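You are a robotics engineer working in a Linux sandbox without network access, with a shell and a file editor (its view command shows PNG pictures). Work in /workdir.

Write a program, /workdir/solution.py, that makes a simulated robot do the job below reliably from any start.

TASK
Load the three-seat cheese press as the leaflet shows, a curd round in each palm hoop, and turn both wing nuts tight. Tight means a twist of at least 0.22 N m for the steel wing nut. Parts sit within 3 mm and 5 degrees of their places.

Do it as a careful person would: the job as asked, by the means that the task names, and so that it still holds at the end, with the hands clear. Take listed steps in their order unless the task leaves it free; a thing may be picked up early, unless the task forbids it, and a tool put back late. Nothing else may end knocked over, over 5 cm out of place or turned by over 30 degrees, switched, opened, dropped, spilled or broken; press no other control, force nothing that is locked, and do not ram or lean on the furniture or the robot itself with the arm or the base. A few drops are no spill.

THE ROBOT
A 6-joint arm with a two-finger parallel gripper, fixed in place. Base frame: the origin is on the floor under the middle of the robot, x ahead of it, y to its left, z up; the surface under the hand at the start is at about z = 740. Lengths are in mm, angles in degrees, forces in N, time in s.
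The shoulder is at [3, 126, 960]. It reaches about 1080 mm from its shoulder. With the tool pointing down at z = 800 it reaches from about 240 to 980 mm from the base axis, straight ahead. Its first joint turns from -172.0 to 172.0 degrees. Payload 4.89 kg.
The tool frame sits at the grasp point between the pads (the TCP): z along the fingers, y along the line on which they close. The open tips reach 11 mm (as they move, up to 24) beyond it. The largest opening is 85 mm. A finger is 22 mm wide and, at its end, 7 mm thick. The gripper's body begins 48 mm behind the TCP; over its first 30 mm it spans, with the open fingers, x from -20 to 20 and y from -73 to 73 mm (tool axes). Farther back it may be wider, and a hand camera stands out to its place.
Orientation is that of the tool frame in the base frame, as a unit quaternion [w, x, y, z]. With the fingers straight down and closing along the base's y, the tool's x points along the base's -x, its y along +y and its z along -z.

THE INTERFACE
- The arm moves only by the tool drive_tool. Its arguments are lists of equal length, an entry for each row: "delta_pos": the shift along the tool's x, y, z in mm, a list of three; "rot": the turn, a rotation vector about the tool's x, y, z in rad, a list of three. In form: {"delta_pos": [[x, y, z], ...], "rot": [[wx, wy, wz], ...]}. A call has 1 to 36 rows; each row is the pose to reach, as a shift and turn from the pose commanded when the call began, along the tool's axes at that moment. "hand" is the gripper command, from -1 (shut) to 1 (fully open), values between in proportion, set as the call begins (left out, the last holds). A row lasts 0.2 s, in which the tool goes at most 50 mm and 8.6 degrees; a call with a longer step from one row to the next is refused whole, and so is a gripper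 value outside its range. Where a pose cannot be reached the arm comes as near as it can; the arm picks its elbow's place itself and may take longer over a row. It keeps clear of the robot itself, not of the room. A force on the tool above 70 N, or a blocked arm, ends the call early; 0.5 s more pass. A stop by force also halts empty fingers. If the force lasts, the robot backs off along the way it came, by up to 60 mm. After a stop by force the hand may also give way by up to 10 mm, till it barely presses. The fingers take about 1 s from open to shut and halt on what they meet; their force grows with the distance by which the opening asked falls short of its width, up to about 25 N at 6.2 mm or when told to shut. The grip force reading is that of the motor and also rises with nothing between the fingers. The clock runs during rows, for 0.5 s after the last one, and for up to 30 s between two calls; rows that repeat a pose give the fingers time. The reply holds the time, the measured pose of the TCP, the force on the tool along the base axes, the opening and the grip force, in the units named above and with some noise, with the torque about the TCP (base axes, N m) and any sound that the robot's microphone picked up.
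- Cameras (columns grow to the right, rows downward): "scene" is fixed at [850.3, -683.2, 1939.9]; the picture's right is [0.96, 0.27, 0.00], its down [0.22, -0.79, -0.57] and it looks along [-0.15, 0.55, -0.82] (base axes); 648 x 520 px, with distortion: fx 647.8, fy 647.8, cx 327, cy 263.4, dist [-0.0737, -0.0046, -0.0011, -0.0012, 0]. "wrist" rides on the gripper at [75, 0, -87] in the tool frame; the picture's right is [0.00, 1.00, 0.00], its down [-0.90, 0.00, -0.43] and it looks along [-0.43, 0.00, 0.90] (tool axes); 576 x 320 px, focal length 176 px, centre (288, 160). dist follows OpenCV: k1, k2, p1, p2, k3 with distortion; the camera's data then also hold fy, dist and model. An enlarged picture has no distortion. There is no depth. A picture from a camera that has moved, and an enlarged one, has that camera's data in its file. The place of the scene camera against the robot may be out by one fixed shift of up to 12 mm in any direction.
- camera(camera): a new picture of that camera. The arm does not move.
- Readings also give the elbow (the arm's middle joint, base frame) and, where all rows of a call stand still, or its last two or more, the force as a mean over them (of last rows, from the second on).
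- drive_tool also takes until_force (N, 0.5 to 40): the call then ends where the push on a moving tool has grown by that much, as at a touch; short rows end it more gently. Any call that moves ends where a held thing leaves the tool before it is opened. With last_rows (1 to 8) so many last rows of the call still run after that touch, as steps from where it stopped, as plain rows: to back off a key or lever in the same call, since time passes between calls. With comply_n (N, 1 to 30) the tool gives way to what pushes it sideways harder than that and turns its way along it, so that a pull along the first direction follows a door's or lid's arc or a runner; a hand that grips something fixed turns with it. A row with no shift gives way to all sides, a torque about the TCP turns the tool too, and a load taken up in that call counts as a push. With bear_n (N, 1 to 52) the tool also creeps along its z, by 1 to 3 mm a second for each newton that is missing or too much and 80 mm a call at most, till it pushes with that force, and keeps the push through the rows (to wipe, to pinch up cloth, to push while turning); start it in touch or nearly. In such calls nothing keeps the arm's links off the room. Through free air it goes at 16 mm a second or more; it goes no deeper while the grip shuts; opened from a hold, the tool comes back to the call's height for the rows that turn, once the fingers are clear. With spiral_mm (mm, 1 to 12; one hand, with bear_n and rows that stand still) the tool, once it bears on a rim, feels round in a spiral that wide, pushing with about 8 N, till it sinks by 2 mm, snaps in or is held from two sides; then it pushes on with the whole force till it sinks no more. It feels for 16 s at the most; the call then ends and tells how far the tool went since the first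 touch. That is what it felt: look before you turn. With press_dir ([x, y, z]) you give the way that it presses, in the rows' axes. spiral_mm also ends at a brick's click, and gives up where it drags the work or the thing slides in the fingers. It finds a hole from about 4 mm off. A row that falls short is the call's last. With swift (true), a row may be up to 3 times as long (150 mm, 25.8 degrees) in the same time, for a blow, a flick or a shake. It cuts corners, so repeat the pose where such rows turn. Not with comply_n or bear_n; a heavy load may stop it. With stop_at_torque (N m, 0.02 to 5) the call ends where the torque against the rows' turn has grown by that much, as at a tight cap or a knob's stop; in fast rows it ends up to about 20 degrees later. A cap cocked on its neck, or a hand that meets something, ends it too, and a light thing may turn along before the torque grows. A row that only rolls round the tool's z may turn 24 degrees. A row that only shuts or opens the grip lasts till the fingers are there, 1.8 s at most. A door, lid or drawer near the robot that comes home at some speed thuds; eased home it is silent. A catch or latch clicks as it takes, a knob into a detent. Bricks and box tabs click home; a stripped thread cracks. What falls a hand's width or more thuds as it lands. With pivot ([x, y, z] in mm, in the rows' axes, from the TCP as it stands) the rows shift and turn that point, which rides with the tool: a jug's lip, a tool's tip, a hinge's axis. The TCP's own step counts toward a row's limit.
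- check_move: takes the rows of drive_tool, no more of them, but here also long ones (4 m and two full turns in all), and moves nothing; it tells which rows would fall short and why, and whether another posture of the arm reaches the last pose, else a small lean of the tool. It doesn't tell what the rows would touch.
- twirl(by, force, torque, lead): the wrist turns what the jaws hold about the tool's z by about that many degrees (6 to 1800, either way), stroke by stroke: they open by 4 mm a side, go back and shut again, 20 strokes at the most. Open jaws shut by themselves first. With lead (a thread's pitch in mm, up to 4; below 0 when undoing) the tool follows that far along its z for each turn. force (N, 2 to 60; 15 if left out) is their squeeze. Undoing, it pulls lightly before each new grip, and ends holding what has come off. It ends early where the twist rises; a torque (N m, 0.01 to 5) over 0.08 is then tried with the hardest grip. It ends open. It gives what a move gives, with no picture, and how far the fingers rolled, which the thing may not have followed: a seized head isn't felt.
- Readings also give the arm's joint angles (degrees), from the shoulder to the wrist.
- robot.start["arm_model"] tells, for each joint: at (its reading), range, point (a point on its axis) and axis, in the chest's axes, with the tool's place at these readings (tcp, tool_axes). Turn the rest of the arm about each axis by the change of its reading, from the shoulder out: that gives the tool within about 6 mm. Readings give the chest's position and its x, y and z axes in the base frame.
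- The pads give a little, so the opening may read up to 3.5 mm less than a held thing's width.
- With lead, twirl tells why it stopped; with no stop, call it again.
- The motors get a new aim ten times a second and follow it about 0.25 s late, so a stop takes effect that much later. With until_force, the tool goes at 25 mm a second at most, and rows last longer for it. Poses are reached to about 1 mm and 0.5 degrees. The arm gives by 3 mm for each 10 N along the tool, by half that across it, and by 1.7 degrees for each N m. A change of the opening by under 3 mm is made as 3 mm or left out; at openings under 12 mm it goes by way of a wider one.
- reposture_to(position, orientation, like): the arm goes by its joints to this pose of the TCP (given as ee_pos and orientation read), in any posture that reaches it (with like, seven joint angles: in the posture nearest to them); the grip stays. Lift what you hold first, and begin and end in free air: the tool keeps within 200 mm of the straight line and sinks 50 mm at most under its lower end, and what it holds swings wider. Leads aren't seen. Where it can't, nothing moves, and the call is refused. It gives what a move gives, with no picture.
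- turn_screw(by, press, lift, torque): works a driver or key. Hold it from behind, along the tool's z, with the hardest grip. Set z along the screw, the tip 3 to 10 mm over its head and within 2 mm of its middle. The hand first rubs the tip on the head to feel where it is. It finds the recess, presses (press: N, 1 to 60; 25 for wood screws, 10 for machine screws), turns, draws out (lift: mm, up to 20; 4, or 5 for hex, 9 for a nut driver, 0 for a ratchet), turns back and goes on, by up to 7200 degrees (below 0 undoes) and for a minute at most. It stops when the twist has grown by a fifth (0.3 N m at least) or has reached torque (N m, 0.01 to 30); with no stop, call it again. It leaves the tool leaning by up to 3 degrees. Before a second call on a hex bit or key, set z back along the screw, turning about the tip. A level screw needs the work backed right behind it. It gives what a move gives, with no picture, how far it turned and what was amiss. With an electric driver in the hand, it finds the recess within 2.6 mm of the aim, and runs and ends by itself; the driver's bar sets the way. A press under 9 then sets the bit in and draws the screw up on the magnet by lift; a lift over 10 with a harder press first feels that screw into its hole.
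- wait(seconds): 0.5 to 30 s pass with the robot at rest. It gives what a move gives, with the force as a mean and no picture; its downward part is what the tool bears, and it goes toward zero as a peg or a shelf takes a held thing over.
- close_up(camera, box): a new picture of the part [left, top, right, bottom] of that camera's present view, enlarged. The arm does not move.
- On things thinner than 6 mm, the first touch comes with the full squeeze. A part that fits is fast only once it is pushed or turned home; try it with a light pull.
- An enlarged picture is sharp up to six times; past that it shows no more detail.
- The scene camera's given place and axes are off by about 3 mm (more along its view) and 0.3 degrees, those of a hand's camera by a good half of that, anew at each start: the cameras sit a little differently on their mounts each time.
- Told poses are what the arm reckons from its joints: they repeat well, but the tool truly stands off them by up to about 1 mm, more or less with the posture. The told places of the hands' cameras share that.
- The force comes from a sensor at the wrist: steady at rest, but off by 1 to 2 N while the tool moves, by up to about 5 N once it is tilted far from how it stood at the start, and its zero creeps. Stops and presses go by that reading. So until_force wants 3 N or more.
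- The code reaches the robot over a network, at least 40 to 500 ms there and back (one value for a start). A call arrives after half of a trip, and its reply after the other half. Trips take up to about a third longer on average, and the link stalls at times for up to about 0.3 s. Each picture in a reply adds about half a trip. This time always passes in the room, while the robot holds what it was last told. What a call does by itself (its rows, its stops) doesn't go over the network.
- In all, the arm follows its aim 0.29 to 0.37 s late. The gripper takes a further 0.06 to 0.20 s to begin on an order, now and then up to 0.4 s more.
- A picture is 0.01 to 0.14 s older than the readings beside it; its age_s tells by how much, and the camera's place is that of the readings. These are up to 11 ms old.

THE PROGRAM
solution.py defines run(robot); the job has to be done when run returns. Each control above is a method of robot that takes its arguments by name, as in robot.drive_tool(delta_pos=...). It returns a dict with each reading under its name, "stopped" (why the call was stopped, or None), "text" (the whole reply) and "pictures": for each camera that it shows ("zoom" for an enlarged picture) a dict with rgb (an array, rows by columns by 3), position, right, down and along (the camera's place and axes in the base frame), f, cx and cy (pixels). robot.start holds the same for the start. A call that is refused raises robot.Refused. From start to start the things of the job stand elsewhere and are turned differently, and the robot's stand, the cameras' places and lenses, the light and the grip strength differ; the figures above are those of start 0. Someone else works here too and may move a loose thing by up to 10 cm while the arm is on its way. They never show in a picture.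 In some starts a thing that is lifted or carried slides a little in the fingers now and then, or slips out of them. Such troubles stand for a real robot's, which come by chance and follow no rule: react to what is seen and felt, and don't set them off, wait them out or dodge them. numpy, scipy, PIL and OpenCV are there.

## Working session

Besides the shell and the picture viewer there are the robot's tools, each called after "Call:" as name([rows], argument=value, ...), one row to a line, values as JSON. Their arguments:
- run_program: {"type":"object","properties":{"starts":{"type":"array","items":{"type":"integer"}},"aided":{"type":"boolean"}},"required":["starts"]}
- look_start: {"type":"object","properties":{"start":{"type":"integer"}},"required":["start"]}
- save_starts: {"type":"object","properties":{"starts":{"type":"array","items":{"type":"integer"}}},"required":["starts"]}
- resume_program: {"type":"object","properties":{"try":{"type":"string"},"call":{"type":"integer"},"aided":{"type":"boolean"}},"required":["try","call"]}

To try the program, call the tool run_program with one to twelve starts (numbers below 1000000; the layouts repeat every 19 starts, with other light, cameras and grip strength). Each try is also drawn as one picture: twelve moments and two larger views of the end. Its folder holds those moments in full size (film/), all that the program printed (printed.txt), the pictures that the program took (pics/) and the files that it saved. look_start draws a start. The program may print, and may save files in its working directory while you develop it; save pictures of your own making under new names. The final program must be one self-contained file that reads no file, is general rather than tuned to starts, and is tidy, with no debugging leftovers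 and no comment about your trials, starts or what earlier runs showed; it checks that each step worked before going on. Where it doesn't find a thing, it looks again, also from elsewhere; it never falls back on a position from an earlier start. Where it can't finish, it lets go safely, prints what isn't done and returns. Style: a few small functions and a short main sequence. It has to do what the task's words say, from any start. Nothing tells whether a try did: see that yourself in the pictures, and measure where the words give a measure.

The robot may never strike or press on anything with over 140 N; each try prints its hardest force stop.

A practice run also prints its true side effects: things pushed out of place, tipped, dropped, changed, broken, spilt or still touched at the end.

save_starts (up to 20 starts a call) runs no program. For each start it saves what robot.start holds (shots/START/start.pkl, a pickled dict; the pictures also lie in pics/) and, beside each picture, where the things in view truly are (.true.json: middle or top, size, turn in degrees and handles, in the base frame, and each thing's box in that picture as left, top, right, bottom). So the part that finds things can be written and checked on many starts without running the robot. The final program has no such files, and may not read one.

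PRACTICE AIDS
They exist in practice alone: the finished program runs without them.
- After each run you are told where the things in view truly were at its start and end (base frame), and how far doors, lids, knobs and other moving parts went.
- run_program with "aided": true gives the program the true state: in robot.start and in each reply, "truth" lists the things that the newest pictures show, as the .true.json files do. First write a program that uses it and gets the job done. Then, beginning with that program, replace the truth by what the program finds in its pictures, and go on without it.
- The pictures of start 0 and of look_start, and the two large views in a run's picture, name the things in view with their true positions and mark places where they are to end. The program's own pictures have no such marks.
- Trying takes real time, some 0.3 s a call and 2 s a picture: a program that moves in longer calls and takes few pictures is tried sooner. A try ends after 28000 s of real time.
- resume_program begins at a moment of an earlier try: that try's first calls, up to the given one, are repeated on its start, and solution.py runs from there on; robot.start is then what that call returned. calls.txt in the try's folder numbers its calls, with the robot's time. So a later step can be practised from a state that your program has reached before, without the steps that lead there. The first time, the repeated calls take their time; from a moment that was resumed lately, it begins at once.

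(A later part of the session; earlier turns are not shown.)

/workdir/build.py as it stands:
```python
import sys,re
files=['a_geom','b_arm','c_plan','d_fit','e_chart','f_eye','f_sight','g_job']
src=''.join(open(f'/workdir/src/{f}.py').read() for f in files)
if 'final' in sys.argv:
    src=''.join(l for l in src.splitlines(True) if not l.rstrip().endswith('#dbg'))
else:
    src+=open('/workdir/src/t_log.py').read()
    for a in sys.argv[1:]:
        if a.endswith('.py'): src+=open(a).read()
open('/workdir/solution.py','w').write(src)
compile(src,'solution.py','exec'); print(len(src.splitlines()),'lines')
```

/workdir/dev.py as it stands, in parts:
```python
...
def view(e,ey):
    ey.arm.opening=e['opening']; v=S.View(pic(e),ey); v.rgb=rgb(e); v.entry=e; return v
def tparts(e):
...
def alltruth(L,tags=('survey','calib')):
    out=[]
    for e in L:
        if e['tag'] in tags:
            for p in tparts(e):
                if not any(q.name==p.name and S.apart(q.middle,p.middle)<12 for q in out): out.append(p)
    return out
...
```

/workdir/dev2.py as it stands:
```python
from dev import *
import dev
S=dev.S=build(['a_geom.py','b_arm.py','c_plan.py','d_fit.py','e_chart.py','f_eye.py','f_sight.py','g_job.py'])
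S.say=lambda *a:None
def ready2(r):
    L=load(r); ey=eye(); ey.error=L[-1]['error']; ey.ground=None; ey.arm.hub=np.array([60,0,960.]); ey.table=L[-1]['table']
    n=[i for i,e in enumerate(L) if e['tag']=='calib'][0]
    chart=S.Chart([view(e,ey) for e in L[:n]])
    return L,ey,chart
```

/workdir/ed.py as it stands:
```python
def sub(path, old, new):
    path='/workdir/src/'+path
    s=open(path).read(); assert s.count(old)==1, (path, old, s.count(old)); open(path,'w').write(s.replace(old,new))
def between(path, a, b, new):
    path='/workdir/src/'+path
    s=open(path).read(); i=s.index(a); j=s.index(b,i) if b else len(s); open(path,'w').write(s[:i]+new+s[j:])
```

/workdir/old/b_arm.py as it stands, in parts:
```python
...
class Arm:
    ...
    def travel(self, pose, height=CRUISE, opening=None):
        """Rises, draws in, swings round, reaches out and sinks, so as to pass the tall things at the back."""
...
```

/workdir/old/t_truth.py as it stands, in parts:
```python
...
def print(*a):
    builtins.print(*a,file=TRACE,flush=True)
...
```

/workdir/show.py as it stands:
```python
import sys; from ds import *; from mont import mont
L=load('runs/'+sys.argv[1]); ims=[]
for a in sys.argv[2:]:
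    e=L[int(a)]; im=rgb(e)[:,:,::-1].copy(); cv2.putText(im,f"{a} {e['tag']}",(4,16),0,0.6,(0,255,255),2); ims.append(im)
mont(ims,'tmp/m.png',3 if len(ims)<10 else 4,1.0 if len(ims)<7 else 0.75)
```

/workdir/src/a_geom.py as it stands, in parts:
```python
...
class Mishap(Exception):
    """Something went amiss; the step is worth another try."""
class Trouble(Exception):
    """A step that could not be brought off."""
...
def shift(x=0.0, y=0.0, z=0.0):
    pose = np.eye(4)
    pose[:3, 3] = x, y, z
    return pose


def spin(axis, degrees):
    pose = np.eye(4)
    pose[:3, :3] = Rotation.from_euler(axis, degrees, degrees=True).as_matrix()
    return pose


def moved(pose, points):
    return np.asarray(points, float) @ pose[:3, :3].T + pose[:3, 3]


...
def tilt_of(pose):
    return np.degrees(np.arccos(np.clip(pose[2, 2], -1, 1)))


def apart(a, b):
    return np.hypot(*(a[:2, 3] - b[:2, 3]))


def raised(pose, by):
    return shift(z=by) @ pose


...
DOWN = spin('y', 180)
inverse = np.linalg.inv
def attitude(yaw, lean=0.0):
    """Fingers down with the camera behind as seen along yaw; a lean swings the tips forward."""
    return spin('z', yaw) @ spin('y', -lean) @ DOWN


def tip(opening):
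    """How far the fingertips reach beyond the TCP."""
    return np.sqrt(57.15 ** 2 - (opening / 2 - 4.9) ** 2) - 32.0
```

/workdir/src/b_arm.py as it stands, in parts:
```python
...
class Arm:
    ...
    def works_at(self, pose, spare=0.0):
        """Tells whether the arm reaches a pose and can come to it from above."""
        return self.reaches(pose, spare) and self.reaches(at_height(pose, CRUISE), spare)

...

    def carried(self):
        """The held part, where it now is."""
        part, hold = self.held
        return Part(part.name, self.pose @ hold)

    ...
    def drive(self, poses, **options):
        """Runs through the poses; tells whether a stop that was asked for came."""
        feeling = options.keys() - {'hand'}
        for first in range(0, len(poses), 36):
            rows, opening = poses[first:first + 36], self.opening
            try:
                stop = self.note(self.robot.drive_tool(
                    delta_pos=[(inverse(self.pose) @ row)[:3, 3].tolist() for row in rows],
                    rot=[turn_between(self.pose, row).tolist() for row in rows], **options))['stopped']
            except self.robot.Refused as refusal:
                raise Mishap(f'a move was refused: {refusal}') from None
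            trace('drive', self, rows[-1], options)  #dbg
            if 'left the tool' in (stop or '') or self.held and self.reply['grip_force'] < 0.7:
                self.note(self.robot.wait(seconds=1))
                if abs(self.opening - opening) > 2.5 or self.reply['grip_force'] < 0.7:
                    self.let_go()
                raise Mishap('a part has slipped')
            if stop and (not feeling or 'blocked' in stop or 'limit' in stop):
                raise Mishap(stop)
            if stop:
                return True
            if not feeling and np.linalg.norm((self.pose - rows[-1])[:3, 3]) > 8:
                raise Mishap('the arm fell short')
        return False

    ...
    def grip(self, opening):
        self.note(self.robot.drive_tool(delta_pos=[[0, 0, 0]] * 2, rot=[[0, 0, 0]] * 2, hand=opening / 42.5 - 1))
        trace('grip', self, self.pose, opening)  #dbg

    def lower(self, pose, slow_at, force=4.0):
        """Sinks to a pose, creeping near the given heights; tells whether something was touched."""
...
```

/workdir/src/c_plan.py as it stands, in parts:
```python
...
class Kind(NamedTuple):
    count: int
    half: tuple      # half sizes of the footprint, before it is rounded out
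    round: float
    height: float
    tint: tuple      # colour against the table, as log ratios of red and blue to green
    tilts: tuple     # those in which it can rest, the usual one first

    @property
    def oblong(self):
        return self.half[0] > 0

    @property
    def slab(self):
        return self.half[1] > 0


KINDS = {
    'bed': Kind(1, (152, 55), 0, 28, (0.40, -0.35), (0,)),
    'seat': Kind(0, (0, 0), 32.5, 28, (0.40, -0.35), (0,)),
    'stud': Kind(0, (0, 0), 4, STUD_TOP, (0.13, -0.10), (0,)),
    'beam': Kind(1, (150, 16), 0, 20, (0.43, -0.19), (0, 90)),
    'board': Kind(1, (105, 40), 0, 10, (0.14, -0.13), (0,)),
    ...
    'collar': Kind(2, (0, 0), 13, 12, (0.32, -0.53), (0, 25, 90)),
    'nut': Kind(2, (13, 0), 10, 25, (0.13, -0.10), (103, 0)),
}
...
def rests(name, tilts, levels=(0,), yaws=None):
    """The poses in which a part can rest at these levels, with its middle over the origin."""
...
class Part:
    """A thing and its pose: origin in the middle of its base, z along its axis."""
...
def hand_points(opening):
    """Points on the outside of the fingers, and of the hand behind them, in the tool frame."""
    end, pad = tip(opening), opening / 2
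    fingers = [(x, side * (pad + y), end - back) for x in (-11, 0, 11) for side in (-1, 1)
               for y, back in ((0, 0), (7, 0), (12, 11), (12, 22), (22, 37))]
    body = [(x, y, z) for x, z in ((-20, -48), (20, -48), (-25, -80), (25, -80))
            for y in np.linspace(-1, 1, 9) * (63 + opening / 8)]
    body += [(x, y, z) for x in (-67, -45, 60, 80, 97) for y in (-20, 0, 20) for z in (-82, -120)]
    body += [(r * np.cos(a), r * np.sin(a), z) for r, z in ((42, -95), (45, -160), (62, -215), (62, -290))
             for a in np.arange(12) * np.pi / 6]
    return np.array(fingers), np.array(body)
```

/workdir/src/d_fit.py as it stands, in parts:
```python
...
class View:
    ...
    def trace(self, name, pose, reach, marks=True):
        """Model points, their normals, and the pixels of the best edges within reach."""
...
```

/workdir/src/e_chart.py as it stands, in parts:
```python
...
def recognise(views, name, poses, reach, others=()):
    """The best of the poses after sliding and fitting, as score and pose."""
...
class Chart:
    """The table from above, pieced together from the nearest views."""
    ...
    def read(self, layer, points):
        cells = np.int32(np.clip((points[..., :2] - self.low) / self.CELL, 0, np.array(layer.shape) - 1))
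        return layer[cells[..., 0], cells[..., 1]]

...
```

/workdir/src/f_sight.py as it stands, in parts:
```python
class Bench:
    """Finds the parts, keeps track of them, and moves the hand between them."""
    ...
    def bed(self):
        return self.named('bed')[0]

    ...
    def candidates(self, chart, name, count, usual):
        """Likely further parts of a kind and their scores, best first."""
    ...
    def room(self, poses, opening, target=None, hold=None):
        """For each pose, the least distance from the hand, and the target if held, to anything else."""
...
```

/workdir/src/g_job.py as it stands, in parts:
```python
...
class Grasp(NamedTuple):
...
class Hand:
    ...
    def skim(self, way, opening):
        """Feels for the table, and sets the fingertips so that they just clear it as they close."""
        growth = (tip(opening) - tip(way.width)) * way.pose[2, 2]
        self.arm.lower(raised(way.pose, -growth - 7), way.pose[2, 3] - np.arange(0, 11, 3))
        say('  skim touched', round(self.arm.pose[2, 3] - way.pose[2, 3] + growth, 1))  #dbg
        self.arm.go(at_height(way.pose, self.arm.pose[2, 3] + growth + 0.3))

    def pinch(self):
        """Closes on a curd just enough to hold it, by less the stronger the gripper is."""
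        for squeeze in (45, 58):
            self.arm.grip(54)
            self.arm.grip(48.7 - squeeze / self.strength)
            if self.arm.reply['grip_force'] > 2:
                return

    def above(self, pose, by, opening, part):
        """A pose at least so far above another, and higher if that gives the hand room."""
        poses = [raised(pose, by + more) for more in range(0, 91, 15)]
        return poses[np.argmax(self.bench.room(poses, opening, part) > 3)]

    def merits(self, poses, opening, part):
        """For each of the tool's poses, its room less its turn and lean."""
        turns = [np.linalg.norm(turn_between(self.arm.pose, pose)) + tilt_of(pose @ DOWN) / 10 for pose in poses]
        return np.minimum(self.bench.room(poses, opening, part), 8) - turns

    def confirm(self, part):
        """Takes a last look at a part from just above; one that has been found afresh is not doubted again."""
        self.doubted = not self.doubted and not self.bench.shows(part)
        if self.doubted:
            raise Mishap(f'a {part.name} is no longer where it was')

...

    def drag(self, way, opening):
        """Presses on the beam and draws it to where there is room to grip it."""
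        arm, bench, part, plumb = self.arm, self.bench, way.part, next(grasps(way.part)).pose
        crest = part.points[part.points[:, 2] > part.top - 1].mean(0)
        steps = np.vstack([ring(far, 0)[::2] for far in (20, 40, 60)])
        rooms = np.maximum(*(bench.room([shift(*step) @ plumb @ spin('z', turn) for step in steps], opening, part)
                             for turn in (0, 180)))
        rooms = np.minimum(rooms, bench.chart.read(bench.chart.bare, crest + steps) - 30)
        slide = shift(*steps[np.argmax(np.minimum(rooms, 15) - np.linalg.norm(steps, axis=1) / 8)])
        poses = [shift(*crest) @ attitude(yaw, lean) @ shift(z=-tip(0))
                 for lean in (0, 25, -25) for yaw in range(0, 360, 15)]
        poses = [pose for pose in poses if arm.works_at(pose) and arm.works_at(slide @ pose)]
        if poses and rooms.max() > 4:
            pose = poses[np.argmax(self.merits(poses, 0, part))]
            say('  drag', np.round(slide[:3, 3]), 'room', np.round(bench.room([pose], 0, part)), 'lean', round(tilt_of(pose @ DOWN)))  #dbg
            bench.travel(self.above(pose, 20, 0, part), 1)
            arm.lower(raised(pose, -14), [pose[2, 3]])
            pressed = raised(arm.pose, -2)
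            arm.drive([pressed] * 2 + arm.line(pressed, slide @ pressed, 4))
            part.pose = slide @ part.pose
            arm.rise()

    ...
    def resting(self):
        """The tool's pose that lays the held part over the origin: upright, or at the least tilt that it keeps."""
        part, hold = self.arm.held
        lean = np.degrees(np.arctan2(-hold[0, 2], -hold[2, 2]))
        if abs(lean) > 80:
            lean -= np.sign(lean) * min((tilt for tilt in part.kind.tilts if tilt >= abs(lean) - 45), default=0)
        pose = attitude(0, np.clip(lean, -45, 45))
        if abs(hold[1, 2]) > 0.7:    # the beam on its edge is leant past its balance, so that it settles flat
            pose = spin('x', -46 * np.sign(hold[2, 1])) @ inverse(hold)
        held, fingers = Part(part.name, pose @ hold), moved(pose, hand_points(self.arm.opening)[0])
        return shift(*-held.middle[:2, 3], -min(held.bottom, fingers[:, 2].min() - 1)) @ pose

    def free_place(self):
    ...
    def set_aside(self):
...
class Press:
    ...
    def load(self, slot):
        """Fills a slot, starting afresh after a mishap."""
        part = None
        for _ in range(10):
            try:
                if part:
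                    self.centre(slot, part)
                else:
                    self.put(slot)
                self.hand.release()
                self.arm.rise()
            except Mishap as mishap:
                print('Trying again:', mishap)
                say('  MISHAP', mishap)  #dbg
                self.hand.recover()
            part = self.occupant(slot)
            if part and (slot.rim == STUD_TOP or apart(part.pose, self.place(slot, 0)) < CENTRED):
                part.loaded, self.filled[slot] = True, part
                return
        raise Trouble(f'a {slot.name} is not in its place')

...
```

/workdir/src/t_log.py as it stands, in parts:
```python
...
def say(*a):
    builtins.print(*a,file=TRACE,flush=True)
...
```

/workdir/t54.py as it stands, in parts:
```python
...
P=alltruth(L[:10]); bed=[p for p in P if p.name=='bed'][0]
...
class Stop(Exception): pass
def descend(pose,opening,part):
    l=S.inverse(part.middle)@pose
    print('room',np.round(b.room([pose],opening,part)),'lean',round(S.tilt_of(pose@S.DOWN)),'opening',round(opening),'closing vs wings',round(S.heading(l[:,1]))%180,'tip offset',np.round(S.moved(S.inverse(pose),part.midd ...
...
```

```bash
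cd /workdir && f(){ grep -v '^    \|travel cost' runs/048_start$1/trace.txt | awk '/DROPPED nut/{p=1} p' | cut -c1-150; }; f 324 | tail -n +96 | head -40; echo; grep -n -B12 -A10 'MISHAP stopped' runs/048_start324/trace.txt | cut -c1-190
```

```text
  shows nut 0.14
  MISHAP a nut is no longer where it was
  grasp nut [649. 294. 765.] merit -67.2 room -11 slant 93 roll 16 opening 54
  look nut 0.61 [667.7 303.3 750.2] tilt 103 moved 0.4 ERR [-0.8  0.1  0.4] ttilt 103 dyaw -1
  grasp nut [649. 295. 765.] merit -65.8 room -10 slant 93 roll 16 opening 54
  extract nut room [10.] lean 15 opening 59 local [-58. -69.   7.] tilt 103
  extract width 21.1
  aside [694. 333. 740.] tilt 0 merit 0
  MISHAP a part has slipped

748-    pic 137 far nut
749-  look nut 0.54 [667.8 302.1 750.2] tilt 103 moved 0.6 ERR [-0.6  0.3  0.4] ttilt 103 dyaw -2
750-  grasp nut [651. 291. 765.] merit -47.2 room -6 slant 93 roll 26 opening 54
751-  extract nut room [9.] lean 15 opening 57 local [-60. -68.   7.] tilt 103
752-  travel cost 0 height 205
753-    t=1215.5 p=[668.9, 304.1, 813.1] e=[0.4, -0.3, 0.1] F=[-1.2, 0.5, 0.3] T=[-0.04, -0.17, 0.01] w=58.1 gf=0.1 q6=153.7 {'hand': np.float64(0.3517906562269524)}  
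754-    t=1220.2 p=[667.7, 305.1, 768.1] e=[-0.8, 0.7, 0.1] F=[-1.7, 0.7, 0.6] T=[-0.06, -0.24, 0.02] w=58.1 gf=0.0 q6=153.7 {'until_force': 4.0}  
755-    t=1222.1 p=[670.6, 306.9, 774.9] e=[0.0, 0.0, 0.0] F=[2.4, 4.5, 12.2] T=[0.0, -0.23, 0.07] w=18.5 gf=24.7 q6=153.6   
756-  extract width 18.5
757-  aside [724. 300. 740.] tilt 0 merit 0
758-  travel cost 6 height 68
759-    t=1224.5 p=[670.9, 307.0, 782.3] e=[-53.3, 6.8, -14.6] F=[-3.3, 0.9, 10.7] T=[-0.09, -0.14, -0.02] w=0.0 gf=15.8 q6=153.7  stopped in row 2: the force on the tool passed its limit at
760:  MISHAP stopped in row 2: the force on the tool passed its limit at 70 N (the readings are from after the stop); the commanded pose is now the measured one
761-  aside [725. 300. 740.] tilt 0 merit 0
762-  travel cost 5 height 68
763-    t=1227.1 p=[678.0, 305.8, 803.6] e=[-46.6, 5.5, 6.7] F=[-1.0, 0.9, 0.3] T=[-0.09, -0.14, -0.02] w=0.0 gf=20.4 q6=154.9  stopped in row 3: the held thing left the tool; the commanded 
764-  aside [733. 300. 740.] tilt 0 merit 0
765-  travel cost 0 height 68
766-    t=1232.3 p=[732.4, 299.9, 796.8] e=[-0.1, -0.2, -0.1] F=[-1.2, 0.5, 0.4] T=[-0.04, -0.17, -0.03] w=0.0 gf=20.7 q6=163.6   {'stops so far': '1, the hardest at 70 N'}
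767-    t=1235.5 p=[732.6, 300.1, 773.2] e=[0.1, -0.0, 0.3] F=[-1.5, 0.1, 0.8] T=[0.02, -0.21, -0.05] w=0.0 gf=20.0 q6=163.6 {'until_force': 4.0}  {'stops so far': '1, the hardest at 70 N'}
768-    t=1237.2 p=[732.6, 300.1, 773.2] e=[0.0, 0.0, 0.0] F=[-1.2, 0.2, 1.0] T=[0.0, -0.17, -0.05] w=15.9 gf=0.0 q6=163.7 16.0  {'stops so far': '1, the hardest at 70 N'}
769-    t=1238.4 p=[732.4, 300.0, 793.4] e=[-0.2, -0.3, 0.2] F=[-1.0, 0.7, 0.3] T=[-0.05, -0.16, -0.06] w=15.9 gf=0.1 q6=163.7   {'stops so far': '1, the hardest at 70 N'}
770-    t=1240.1 p=[732.5, 299.9, 944.9] e=[0.1, -0.1, -0.1] F=[-1.3, 0.2, -0.1] T=[-0.02, -0.19, -0.04] w=15.9 gf=0.0 q6=163.7   {'stops so far': '1, the hardest at 70 N'}
```

```bash
cd /workdir && f(){ grep -v '^    \|travel cost' runs/048_start$1/trace.txt | awk '/DROPPED nut/{p=1} p' | grep -v 'look nut 0.[012]\|  grasp\|dropped for\|  bed \|shows collar' | sed 's/ERR/E/' | cut -c1-120; }; f 325; echo =====; f 327 | tail -42
```

```text
  DROPPED nut [-130.  -67.  140.]
  look nut 0.57 [708.2 165.  740. ] tilt 0 moved 0.8 E [ 0.2 -0.  -0.5] ttilt 0 dyaw 1
  extract nut room [7.] lean 15 opening 56 local [-130.  -66.   13.] tilt 0
  shows nut 0.39
  extract width 21.5
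  aside [770. 198. 740.] tilt 0 merit 0
  look nut 0.73 [761.1 185.4 740. ] tilt 0 moved 15.6 E [ 0.1 -0.6 -0.5] ttilt 0 dyaw 1
  look nut 0.81 [761.1 185.9 740. ] tilt 0 moved 0.6 E [ 0.1 -0.1 -0.5] ttilt 0 dyaw 1
  shows nut 0.76
  DROPPED nut [-132.  -34.  142.]
  search nut [688. 140. 882.]
  candidates [(0.23, [751.0, 109.0, 756.0]), (0.09, [466.0, 317.0, 863.0]), (0.09, [407.0, 321.0, 758.0]), (0.03, [344.0
  look nut 0.33 [760.8 109.4 748. ] tilt 51 moved 0.9 E [-0.9 -2.8  3.9] ttilt 180 dyaw -17
  look nut 0.42 [759.  111.4 755.5] tilt 81 moved 3.5 E [-5.1  1.7  5.5] ttilt 180 dyaw -29
  extract nut room [8.] lean 0 opening 42 local [-193.  -55.   17.] tilt 81
  shows nut 0.29
  MISHAP a nut is no longer where it was
  look nut 0.59 [366.6 616.5 750.2] tilt 103 moved 0.7 E [-0.3 -0.1  0.4] ttilt 103 dyaw 0
  skim touched -1.8
  aside [394. 616. 742.] tilt 13 merit 0
  look nut 0.71 [394.  615.7 740. ] tilt 0 moved 0.1 E [ 0.  -1.3 -0.5] ttilt 0 dyaw 0
  shows nut 0.59
  DROPPED nut [-129.  -76.  142.]
  search nut [714. 174. 882.]
  candidates [(0.66, [785.0, 150.0, 747.0]), (0.12, [481.0, 260.0, 865.0]), (0.12, [390.0, 327.0, 766.0]), (0.01, [411.0
  look nut 0.88 [790.4 159.9 750.2] tilt 103 moved 0.8 E [-0.5 -0.8  0.4] ttilt 103 dyaw 2
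  shows nut 0.58
  skim touched -2.0
  MISHAP the fingers missed a nut
  look nut 0.87 [792.  168.8 750.2] tilt 103 moved 9.0 E [-0.2 -1.2  0.4] ttilt 103 dyaw -1
  shows nut 0.44
  skim touched -2.2
  aside [832.  55. 751.] tilt 103 merit 0
  look nut 0.93 [833.   55.4 750.2] tilt 103 moved 0.7 E [-0.4 -1.   0.4] ttilt 103 dyaw -2
  shows nut 0.41
  skim touched -2.0
  aside [804.  -2. 742.] tilt 12 merit 0
  look nut 0.73 [803.6  -3.  740. ] tilt 0 moved 1.6 E [-0.4  0.  -0.5] ttilt 0 dyaw 0
  shows nut 0.84
  MISHAP a part has slipped
  look nut 0.81 [802.3   0.9 740. ] tilt 0 moved 0.6 E [-0.7 -0.1 -0.5] ttilt 0 dyaw 0
  shows nut 0.7
  MISHAP a part has slipped
  search nut [732. 190. 881.]
  candidates [(0.45, [732.0, 189.0, 752.0]), (0.2, [384.0, 321.0, 768.0]), (0.08, [473.0, 268.0, 863.0]), (0.06, [435.0,
  look nut 0.68 [732.2 189.4 740. ] tilt 0 moved 0.3 E [-0.8 -0.6 -0.5] ttilt 0 dyaw 1
  shows nut 0.78
  DROPPED nut [-127.   -2.  141.]
  seated nut 0.04 [-2.1  0. ] 163.9 free [-1.4 -0.2 -0.4] 1.2 E [-94.2   1.3 126. ] ttilt 180 dyaw -41
  search nut [659. 117. 881.]
  candidates [(0.6, [642.0, 273.0, 747.0]), (0.11, [412.0, 324.0, 769.0]), (0.08, [432.0, 301.0, 787.0]), (0.06, [474.0,
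  look nut 0.9 [652.8 279.7 750.2] tilt 103 moved 0.4 E [-0.5 -0.9  0.4] ttilt 103 dyaw -1
  shows nut 0.35
  MISHAP a nut is no longer where it was
  look nut 0.43 [759.2 108.3 753.2] tilt 80 moved 3.1 E [-4.6 -0.1  3.4] ttilt 180 dyaw -25
  extract nut room [19.] lean 0 opening 39 local [-194.  -59.   15.] tilt 80
  extract width 19.2
  aside [777. 112. 740.] tilt 0 merit 0
  look nut 0.33 [783.1 104.7 740. ] tilt 0 moved 10.3 E [ 4.1 -5.3 -0.5] ttilt 180 dyaw 1
  look nut 0.4 [779.9 109.5 766.2] tilt 156 moved 4.6 E [-3.9  1.2  1.8] ttilt 180 dyaw -6
  search nut [777. 113. 737.]
  candidates [(0.24, [784.0, 109.0, 752.0]), (0.14, [793.0, 362.0, 752.0]), (0.11, [878.0, 269.0, 756.0]), (0.05, [987.0
  look nut 0.3 [789.5 104.4 748. ] tilt 51 moved 7.3 E [ 1.1 -2.9  2.9] ttilt 180 dyaw -19
  look nut 0.43 [784.8 108.3 762.2] tilt 129 moved 1.2 E [-2.4  3.6  1.4] ttilt 180 dyaw 19
  extract nut room [22.] lean 0 opening 31 local [-214.  -81.   14.] tilt 129
  shows nut 0.25
  MISHAP a nut is no longer where it was
=====
  look nut 0.61 [523.4 470.4 750.2] tilt 103 moved 0.6 E [-0.1  0.7  0.4] ttilt 103 dyaw 2
  shows nut 0.53
  skim touched -2.3
  aside [463. 488. 751.] tilt 103 merit 0
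  look nut 0.63 [464.5 488.7 750.2] tilt 103 moved 0.3 E [0.4 0.9 0.4] ttilt 103 dyaw 2
  shows nut 0.69
  skim touched -2.3
  aside [436. 517. 742.] tilt 13 merit 0
  look nut 0.71 [435.4 516.9 740. ] tilt 0 moved 1.1 E [ 0.4 -0.1 -0.5] ttilt 0 dyaw 0
  shows nut 0.81
  DROPPED nut [128. -43. 141.]
  search nut [444. 414. 881.]
  candidates [(0.5, [489.0, 427.0, 747.0]), (0.17, [530.0, 611.0, 747.0]), (0.17, [314.0, 356.0, 757.0]), (0.15, [349.0,
  look nut 0.55 [490.1 413.9 750.2] tilt 103 moved 0.9 E [0.7 0.1 0.4] ttilt 103 dyaw 0
  extract nut room [12.] lean 15 opening 50 local [105. -84.   7.] tilt 103
  shows nut 0.49
  extract width 13.7
  aside [517. 454. 740.] tilt 0 merit 0
  look nut 0.78 [513.8 447.7 750.2] tilt 103 moved 8.1 E [0.6 0.9 0.4] ttilt 103 dyaw 0
  shows nut 0.65
  skim touched -2.2
  aside [459. 505. 744.] tilt 26 merit 0
  MISHAP a part has slipped
  look nut 0.55 [515.9 462.2 750.2] tilt 103 moved 19.3 E [0.5 0.3 0.4] ttilt 103 dyaw 3
  look nut 0.61 [515.8 462.4 750.2] tilt 103 moved 0.2 E [0.4 0.5 0.4] ttilt 103 dyaw 3
  shows nut 0.69
  skim touched -1.9
  aside [518. 461. 742.] tilt 13 merit 0
  look nut 0.7 [516.9 461.7 740. ] tilt 0 moved 1.5 E [-0.1  0.7 -0.5] ttilt 0 dyaw 0
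  shows nut 0.54
  DROPPED nut [133. -45. 141.]
  search nut [443. 419. 882.]
  candidates [(0.27, [415.0, 465.0, 752.0]), (0.2, [531.0, 611.0, 747.0]), (0.18, [349.0, 397.0, 764.0]), (0.15, [590.0,
  look nut 0.33 [415.6 468.8 754. ] tilt 81 moved 3.4 E [-1.7 -3.8  3. ] ttilt 180 dyaw 39
  look nut 0.32 [350.4 386.  760.7] tilt 70 moved 5.9 E [-70.2 -66.   12. ] ttilt 180 dyaw -2
  candidates [(0.19, [526.0, 612.0, 756.0]), (0.16, [414.0, 462.0, 752.0]), (0.13, [340.0, 397.0, 757.0]), (0.09, [313.0
  look nut 0.38 [413.9 467.4 759.5] tilt 134 moved 5.9 E [ 1.6 -2.6 -2.1] ttilt 180 dyaw -24
  look nut 0.31 [349.4 386.4 760.7] tilt 70 moved 11.0 E [-71.2 -65.5  12. ] ttilt 180 dyaw -3
  candidates [(0.31, [414.0, 461.0, 752.0]), (0.19, [340.0, 396.0, 757.0]), (0.19, [413.0, 462.0, 780.0]), (0.14, [526.0
  look nut 0.34 [413.7 462.2 766.3] tilt 156 moved 1.6 E [-2.3 -2.9  1.8] ttilt 180 dyaw -14
  look nut 0.32 [349.4 385.9 760.7] tilt 70 moved 8.9 E [-71. -66.  12.] ttilt 180 dyaw -4
  look nut 0.35 [415.1 468.3 755. ] tilt 83 moved 7.0 E [-2.1 -4.4  3.5] ttilt 180 dyaw 48
```

```bash
cd /workdir && grep -B1 'ttilt 180' runs/048_start325/trace.txt | grep 'pic' | tr '\n' ';'; echo; grep -B1 'ttilt 180' runs/048_start327/trace.txt | grep 'pic'| tr '\n' ';'; cat t50.py | head -30
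```

```text
    pic 86 far collar;    pic 89 held collar;    pic 91 done collar;    pic 117 far nut;    pic 120 far nut;    pic 126 far nut;    pic 146 done nut;    pic 147 far nut;    pic 152 far nut;    pic 153 far nut;    pic 156 far nut;
    pic 95 held collar;    pic 97 done collar;    pic 160 far nut;    pic 163 far nut;    pic 164 far nut;    pic 165 far nut;    pic 174 far nut;    pic 175 far nut;    pic 176 far nut;    pic 190 far nut;    pic 191 far nut;    pic 192 far nut;from dev2 import *
import json,time
def desc(p): return np.round(p.middle[:3,3],1).tolist(),'tilt',round(S.tilt_of(p.pose)),'xz',round(p.pose[2,0],2),'askew',p.askew
def look(v,mid,others,levels=(0,)):
    t=time.time()
    poses=[S.shift(*mid)@p for p in S.rests('nut',S.KINDS['nut'].tilts,levels)]
    sc,pose=S.recognise([v],'nut',poses,24,others); print('look',round(sc,2),*desc(S.Part('nut',pose)),round(time.time()-t,1),'s')
def find(vs,parts):
    t=time.time(); b=S.Bench.__new__(S.Bench); b.parts=list(parts); b.doubts=[]; F=[]; S.say=lambda *a:F.append(a)
    ok=b.find(S.Chart(vs),'nut',1,False,0.2); print('find',F,ok and desc(b.parts[-1]),round(time.time()-t,1),'s')
L,ey,chart=ready2('runs/041_start218'); P=[p for p in alltruth(L[:10]) if p.name!='nut']
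look(view(L[11],ey),(570,470),P); find([view(e,ey) for e in L[12:14]],P)
fs=sorted(glob.glob('runs/046_start321/pics/*_zoom.png'))
def V(k,op):
    p=json.load(open(fs[k][:-3]+'json')); p['rgb']=cv2.imread(fs[k])[:,:,::-1].copy(); ey.arm.opening=op; return S.View(p,ey)
ey.error=np.eye(4); ey.ground=None; ey.table=np.float32([[[200,-900]],[[1000,-900]],[[1000,500]],[[200,500]]]); S.Chart([V(k,85) for k in range(5)])
bed=S.shift(503,-201,740)@S.spin('z',-95); P=[S.Part('bed',bed),S.Part('beam',S.raised(bed,87))]+[S.Part('hoop',bed@S.shift(x,0,21)) for x in S.SEATS]
P+=[S.Part('nut',bed@S.shift(130,0,125))]
look(V(113,60),(590,-100),P,(0,28)); find([V(114,85),V(115,85)],P)
```

```bash
cd /workdir && python show.py 048_start325 120 153 156 && cp tmp/m.png tmp/m1.png && python show.py 048_start327 163 175 190 && cp tmp/m.png tmp/m2.png && python - <<'E'
import cv2, numpy as np
ims=[cv2.imread(f'/workdir/tmp/m{k}.png') for k in (1,2)]
w=max(i.shape[1] for i in ims)
out=np.vstack([np.pad(i,((0,0),(0,w-i.shape[1]),(0,0))) for i in ims])
cv2.imwrite('/workdir/tmp/m.png',cv2.resize(out,None,fx=0.7,fy=0.7,interpolation=cv2.INTER_AREA))
E
cat > t55.py <<'E'
from dev2 import *
import re
for run in ('048_start325','048_start327','048_start324','047_start324','047_start326'):
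    L,ey,chart=ready2('runs/'+run)
    txt=open(f'runs/{run}/trace.txt').read()
    for m in re.finditer(r'pic (\d+) far nut\n  look nut ([\d.]+) \[ *([-\d.]+) +([-\d.]+) +([-\d.]+) *\].*ERR \[ *([-\d.]+) +([-\d.]+) +([-\d.]+) *\] ttilt (\d+)',txt):
        k,sc=int(m[1]),float(m[2]); x,y,z,ex,ey_,ez=map(float,m.groups()[2:8]); tt=int(m[9])
        near=np.hypot(ex,ey_)<12
        if sc<0.2 and not near: continue
        if near and tt!=180 and k%3: continue
        v=view(L[k],ey)
        poses=[S.shift(x,y)@p for p in S.rests('nut',(180,))]
        s,p=S.recognise([v],'nut',poses,24,[])
        print(run[-3:],k,'near' if near else 'FALSE','ttilt',tt,'was',sc,'180:',round(s,2),round(S.tilt_of(p)))
E
python t55.py
```

```text
325 108 near ttilt 0 was 0.82 180: 0.42 180
325 111 near ttilt 0 was 0.57 180: 0.29 180
325 114 near ttilt 0 was 0.81 180: 0.44 180
325 120 near ttilt 180 was 0.33 180: 0.68 180
325 123 near ttilt 0 was 0.71 180: 0.35 180
325 126 FALSE ttilt 180 was 0.25 180: 0.1 172
325 129 near ttilt 103 was 0.88 180: 0.23 180
325 135 near ttilt 0 was 0.73 180: 0.38 180
325 150 near ttilt 103 was 0.9 180: 0.22 180
325 152 near ttilt 180 was 0.43 180: 0.72 180
325 153 near ttilt 180 was 0.33 180: 0.64 180
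325 156 near ttilt 180 was 0.3 180: 0.64 180
327 114 near ttilt 0 was 0.79 180: 0.18 180
327 129 near ttilt 103 was 0.61 180: 0.14 180
327 138 near ttilt 103 was 0.61 180: 0.19 180
327 153 near ttilt 103 was 0.55 180: 0.16 180
327 156 near ttilt 0 was 0.7 180: 0.38 180
327 163 near ttilt 180 was 0.27 180: 0.64 180
327 164 FALSE ttilt 180 was 0.26 180: 0.22 180
327 165 FALSE ttilt 180 was 0.23 180: 0.2 180
327 174 FALSE ttilt 180 was 0.27 180: 0.22 180
327 175 near ttilt 180 was 0.26 180: 0.63 180
327 176 FALSE ttilt 180 was 0.22 180: 0.25 180
327 190 near ttilt 180 was 0.25 180: 0.62 180
327 191 FALSE ttilt 180 was 0.23 180: 0.24 180
327 192 near ttilt 180 was 0.28 180: 0.62 180
324 99 near ttilt 0 was 0.84 180: 0.34 180
324 105 near ttilt 103 was 0.68 180: 0.24 180
324 117 near ttilt 103 was 0.63 180: 0.16 180
324 126 near ttilt 0 was 0.71 180: 0.32 168
324 135 near ttilt 103 was 0.56 180: 0.24 180
324 141 near ttilt 103 was 0.55 180: 0.17 180
324 120 near ttilt 0 was 0.6 180: 0.15 180
324 126 near ttilt 103 was 0.91 180: 0.21 180
324 138 near ttilt 0 was 0.79 180: 0.4 180
324 151 FALSE ttilt 103 was 0.2 180: 0.08 180
324 156 near ttilt 103 was 0.61 180: 0.17 180
324 162 near ttilt 0 was 0.23 180: 0.07 180
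324 165 near ttilt 0 was 0.48 180: 0.17 180
324 171 FALSE ttilt 0 was 0.26 180: 0.1 180
324 174 near ttilt 0 was 0.26 180: 0.14 180
324 175 FALSE ttilt 0 was 0.34 180: 0.25 180
324 176 FALSE ttilt 0 was 0.27 180: 0.19 180
324 185 FALSE ttilt 0 was 0.32 180: 0.22 180
324 186 FALSE ttilt 0 was 0.29 180: 0.22 180
324 198 near ttilt 0 was 0.25 180: 0.15 180
324 199 FALSE ttilt 0 was 0.31 180: 0.25 180
324 200 FALSE ttilt 0 was 0.27 180: 0.23 180
326 126 near ttilt 103 was 0.64 180: 0.18 169
326 135 near ttilt 103 was 0.92 180: 0.21 180
326 138 near ttilt 0 was 0.72 180: 0.33 176
326 147 near ttilt 103 was 0.64 180: 0.23 180
326 156 FALSE ttilt 103 was 0.21 180: 0.06 180
326 159 near ttilt 103 was 0.66 180: 0.2 180
326 170 FALSE ttilt 0 was 0.25 180: 0.18 180
326 171 FALSE ttilt 0 was 0.28 180: 0.19 180
326 180 FALSE ttilt 0 was 0.25 180: 0.29 180
326 181 FALSE ttilt 0 was 0.22 180: 0.19 180
326 195 FALSE ttilt 0 was 0.21 180: 0.2 180
326 196 FALSE ttilt 0 was 0.31 180: 0.26 180
```

View /workdir/tmp/m.png

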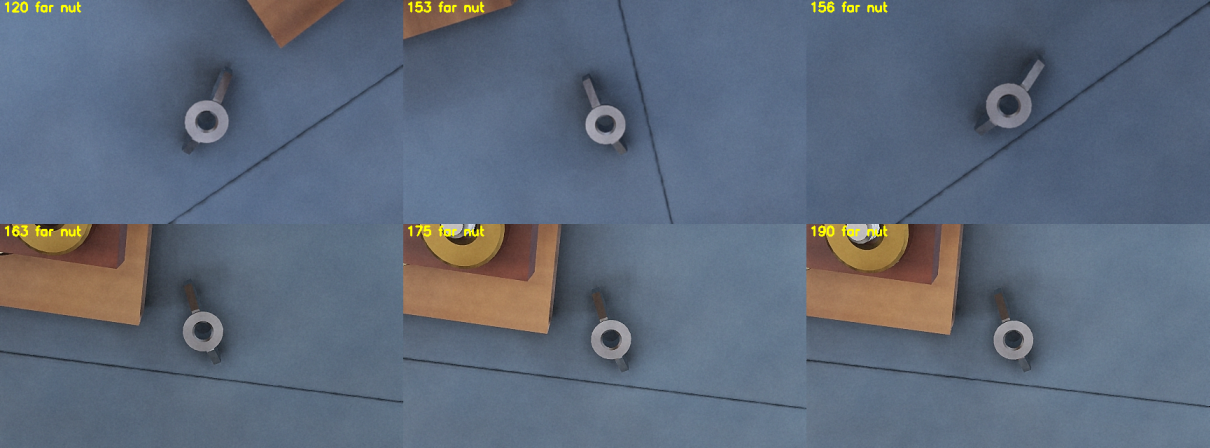

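```bash
cd /workdir && python - <<'E'
from ed import *
sub('c_plan.py',"(0.13, -0.10), (103, 0)),","(0.13, -0.10), (103, 0, 180)),")
sub('b_arm.py','''    def carried(self):
''','''    @property
    def empty(self):
        return self.reply['grip_force'] < 0.7 or self.opening < 1

    def carried(self):
''')
sub('b_arm.py',"or self.held and self.reply['grip_force'] < 0.7:","or self.held and self.empty:")
sub('b_arm.py',"if abs(self.opening - opening) > 2.5 or self.reply['grip_force'] < 0.7:","if abs(self.opening - opening) > 2.5 or self.empty:")
between('g_job.py','    def descend(','    def drag(','''    def descend(self, way, opening):
        """Comes down round a part, feeling for anything in the way."""
        arm, part, pose = self.arm, way.part, way.pose
        top = part.top - lowest(pose, opening) + pose[2, 3]
        over = self.above(pose, max(top + 14 - pose[2, 3], 45), opening, part)
        self.bench.travel(over, opening, max(arm.pose[2, 3], over[2, 3]))
        self.confirm(part)
        self.tried.append(pose)
        if arm.lower(pose, [top, pose[2, 3]]) and arm.pose[2, 3] > pose[2, 3] + 2:
            raise Mishap(f'the fingers met something beside a {part.name}')
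        if part.name == 'nut' and part.lying:
            self.skim(way, opening)

    def take(self, way, opening):
        """Grips a part, and notes how it sits in the fingers."""
        arm, part = self.arm, way.part
        self.descend(way, opening)
        if part.name == 'curd':
            self.pinch()
        else:
            arm.grip(0)
            self.strength = arm.reply['grip_force']
        if abs(arm.opening - way.width) > 4 or arm.empty:
            raise Mishap(f'the fingers missed a {part.name}')
        hold = inverse(arm.pose) @ way.base
        hold[1, 3] -= Part(part.name, hold).middle[1, 3]
        arm.held = part, hold if way.slant > 3 else shift(*hold[:3, 3]) @ DOWN

    def extract(self, part):
        """Grips a small part from any side that has room, however it then sits, and lays it in the open."""
        arm, middle, options = self.arm, part.middle[:3, 3], []
        floor = max(middle[2] - 13, part.bottom + 2)
        for yaw in range(0, 360, 15):
            width = min(2 * np.abs((part.points - middle) @ attitude(yaw)[:3, 1]).max(), 75)
            for aside in (0, 4, -4, 8, -8):
                poses = [shift(*middle) @ attitude(yaw, lean) @ shift(aside, 0, -tip(width))
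                         for lean in (0, 15, -15, 30, -30)]
                poses = [raised(pose, floor - lowest(pose, width)) for pose in poses if arm.works_at(pose, 5)]
                options += [(merit - abs(aside) / 2 - width / 10, Grasp(part, part.pose, pose, width, 0))
                            for merit, pose in zip(self.merits(poses, width + 10, part) if poses else (), poses)]
        if not options:
            raise Trouble(f'a {part.name} is out of reach')
        _, way = max(options, key=lambda option: option[0])
        say('  extract', part.name, 'room', np.round(self.bench.room([way.pose], way.width + 10, part)), 'lean', round(tilt_of(way.pose @ DOWN)), 'width', round(way.width), 'local', np.round((inverse(self.bench.bed.pose) @ part.middle)[:3, 3]), 'tilt', round(tilt_of(part.pose)))  #dbg
        self.descend(way, way.width + 10)
        arm.grip(0)
        say('  extract width', arm.opening, 'force', arm.reply['wrist_force'])  #dbg
        if arm.empty:
            raise Mishap(f'the fingers missed a {part.name}')
        arm.held = part, shift(z=tip(0) + 12) @ DOWN
        self.set_aside()

''')
sub('g_job.py','''        held, fingers = Part(part.name, pose @ hold), moved(pose, hand_points(self.arm.opening)[0])
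        return shift(*-held.middle[:2, 3], -min(held.bottom, fingers[:, 2].min() - 1)) @ pose
''','''        if part.askew:    # so is a nut that stands on its wings
            pose = attitude(0, 15) @ spin('x', 15)
        held = Part(part.name, pose @ hold)
        return shift(*-held.middle[:2, 3], -min(held.bottom, lowest(pose, self.arm.opening) - 1)) @ pose
''')
sub('g_job.py',"        for _ in range(10):\n            try:\n                if part:","        for _ in range(16):\n            try:\n                if part:")
sub('c_plan.py','''    return np.array(fingers), np.array(body)
''','''    return np.array(fingers), np.array(body)


def lowest(pose, opening):
    """The height of the fingers' lowest corner."""
    return moved(pose, hand_points(opening)[0])[:, 2].min()
''')
E
cat > t56.py <<'E'
from dev2 import *
import re,sys
from multiprocessing import Pool
def job(a):
    run,ks,tilts=a
    L,ey,chart=ready2('runs/'+run)
    S.KINDS['nut']=S.KINDS['nut']._replace(tilts=tilts)
    T=[]
    for k in range(ks[0]-6,ks[-1]+1):
        for p in tparts(L[k]):
            T=[q for q in T if not (q.name==p.name and np.linalg.norm((q.middle-p.middle)[:3,3])<12)]+[p]
    nuts=[p for k in ks+[ks[-1]+1] for p in tparts(L[k]) if p.name=='nut']
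    b=S.Bench.__new__(S.Bench); b.parts=[p for p in T if p.name!='nut']
    if not any(p.name=='board' for p in b.parts): b.parts+=[p for p in alltruth(L[:10]) if p.name=='board']
    t=time.time(); C=b.candidates(S.Chart([view(L[k],ey) for k in ks]),'nut',12,False)
    return run[-3:],ks[0],len(ks),len(tilts),[(round(float(s),2),round(S.tilt_of(p.pose)),'T' if any(S.apart(p.middle,n.middle)<12 for n in nuts) else '-') for s,p in C[:5]],round(time.time()-t)
J=[]
for run in ('048_start325','048_start327','048_start324'):
    L=load('runs/'+run); k=10
    while k<len(L):
        tag=L[k]['tag']
        if tag in('search nut','survey') and k>30:
            ks=[k]
            while ks[-1]+1<len(L) and L[ks[-1]+1]['tag']==tag: ks.append(ks[-1]+1)
            J+=[(run,ks,(103,0)),(run,ks,(103,0,180))]; k=ks[-1]
        k+=1
with Pool(2) as P:
    for r in P.imap(job,J): print(*r,flush=True)
E
OMP_NUM_THREADS=1 timeout 560 python t56.py; python t54.py 2>&1 | tail -3
```

```text
325 118 2 2 [(0.5, 103, 'T'), (0.41, 0, '-'), (0.36, 86, '-'), (0.33, 103, '-'), (0.29, 51, '-')] 49
325 118 2 3 [(0.5, 103, 'T'), (0.48, 180, 'T'), (0.41, 0, '-'), (0.35, 180, '-'), (0.33, 103, '-')] 57
325 127 2 2 [(0.71, 103, 'T'), (0.41, 0, '-'), (0.36, 51, '-'), (0.31, 94, '-'), (0.29, 51, 'T')] 50
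325 127 2 3 [(0.71, 103, 'T'), (0.48, 180, 'T'), (0.41, 0, '-'), (0.38, 180, '-'), (0.36, 51, '-')] 56
325 140 2 2 [(0.45, 0, 'T'), (0.36, 51, '-'), (0.35, 51, '-'), (0.34, 86, '-'), (0.28, 51, '-')] 48
325 140 2 3 [(0.51, 180, 'T'), (0.45, 0, 'T'), (0.36, 51, '-'), (0.35, 51, '-'), (0.32, 180, '-')] 55
325 148 2 2 [(0.71, 103, 'T'), (0.31, 95, '-'), (0.3, 91, '-'), (0.3, 104, '-'), (0.27, 51, 'T')] 50
325 148 2 3 [(0.71, 103, 'T'), (0.45, 180, 'T'), (0.31, 95, '-'), (0.3, 91, '-'), (0.3, 104, '-')] 52
325 154 2 2 [(0.62, 103, 'T'), (0.31, 0, '-'), (0.27, 103, '-'), (0.25, 0, 'T'), (0.23, 51, '-')] 23
325 154 2 3 [(0.62, 103, 'T'), (0.56, 180, 'T'), (0.31, 0, '-'), (0.27, 103, '-'), (0.26, 180, '-')] 28
327 112 2 2 [(0.65, 0, 'T'), (0.32, 103, '-'), (0.2, 58, '-'), (0.13, 51, '-'), (0.12, 51, '-')] 35
327 112 2 3 [(0.65, 0, 'T'), (0.32, 103, '-'), (0.2, 58, '-'), (0.13, 176, '-'), (0.13, 180, '-')] 42
327 120 2 2 [(0.36, 51, '-'), (0.34, 103, '-'), (0.33, 95, '-'), (0.33, 51, '-'), (0.32, 97, '-')] 50
327 120 2 3 [(0.38, 180, '-'), (0.36, 51, '-'), (0.34, 103, '-'), (0.33, 95, '-'), (0.32, 97, '-')] 56
327 136 2 2 [(0.56, 103, 'T'), (0.32, 103, '-'), (0.31, 51, '-'), (0.3, 103, '-'), (0.29, 0, '-')] 47
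327 136 2 3 [(0.56, 103, 'T'), (0.34, 180, '-'), (0.34, 180, '-'), (0.3, 103, '-'), (0.29, 0, '-')] 52
327 147 2 2 [(0.53, 103, 'T'), (0.31, 103, '-'), (0.3, 96, '-'), (0.3, 103, '-'), (0.27, 103, '-')] 46
327 147 2 3 [(0.53, 103, 'T'), (0.33, 180, '-'), (0.31, 103, '-'), (0.31, 180, '-'), (0.27, 103, '-')] 53
327 161 2 2 [(0.33, 103, '-'), (0.31, 96, '-'), (0.3, 0, 'T'), (0.27, 103, '-'), (0.27, 103, '-')] 48
327 161 2 3 [(0.49, 180, 'T'), (0.35, 180, '-'), (0.33, 103, '-'), (0.31, 96, '-'), (0.31, 180, '-')] 55
327 166 8 2 [(0.32, 51, '-'), (0.25, 51, '-'), (0.24, 51, '-'), (0.22, 103, '-'), (0.22, 51, '-')] 83
         ~~~~~~~~~^^^^^
  File "sol", line 1306, in extract
TypeError: descend() missing 1 required positional argument: 'part'
```

```bash
cd /workdir && sed -i 's/^def descend(pose,opening,part):/def descend(way,opening):\n    pose,part=way.pose,way.part/' t54.py && python t54.py | tail -8 && python build.py storm3.py
```

```text
110 38 135 plain room 3 slant 10 | room [3.] lean 15 opening 50 closing vs wings 34 tip offset [-2. -0. 16.]
140 28 0 plain room -4 slant 20 | room [4.] lean 15 opening 56 closing vs wings 169 tip offset [-2.  0. 15.]
140 28 45 plain room 2 slant 10 | room [3.] lean 15 opening 39 closing vs wings 124 tip offset [-2.  0. 17.]
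140 28 90 plain room 11 slant 10 | room [3.] lean 15 opening 30 closing vs wings 79 tip offset [-2.  0. 18.]
140 28 135 plain room 1 slant 32 | room [4.] lean 15 opening 50 closing vs wings 34 tip offset [-2. -0. 16.]
60 42 0 plain room 0 slant 10 | room [4.] lean 15 opening 56 closing vs wings 4 tip offset [-2.  0. 15.]
60 42 45 plain room 3 slant 10 | room [3.] lean 15 opening 47 closing vs wings 139 tip offset [-2.  0. 16.]
0.7488687038421631
1706 lines
```

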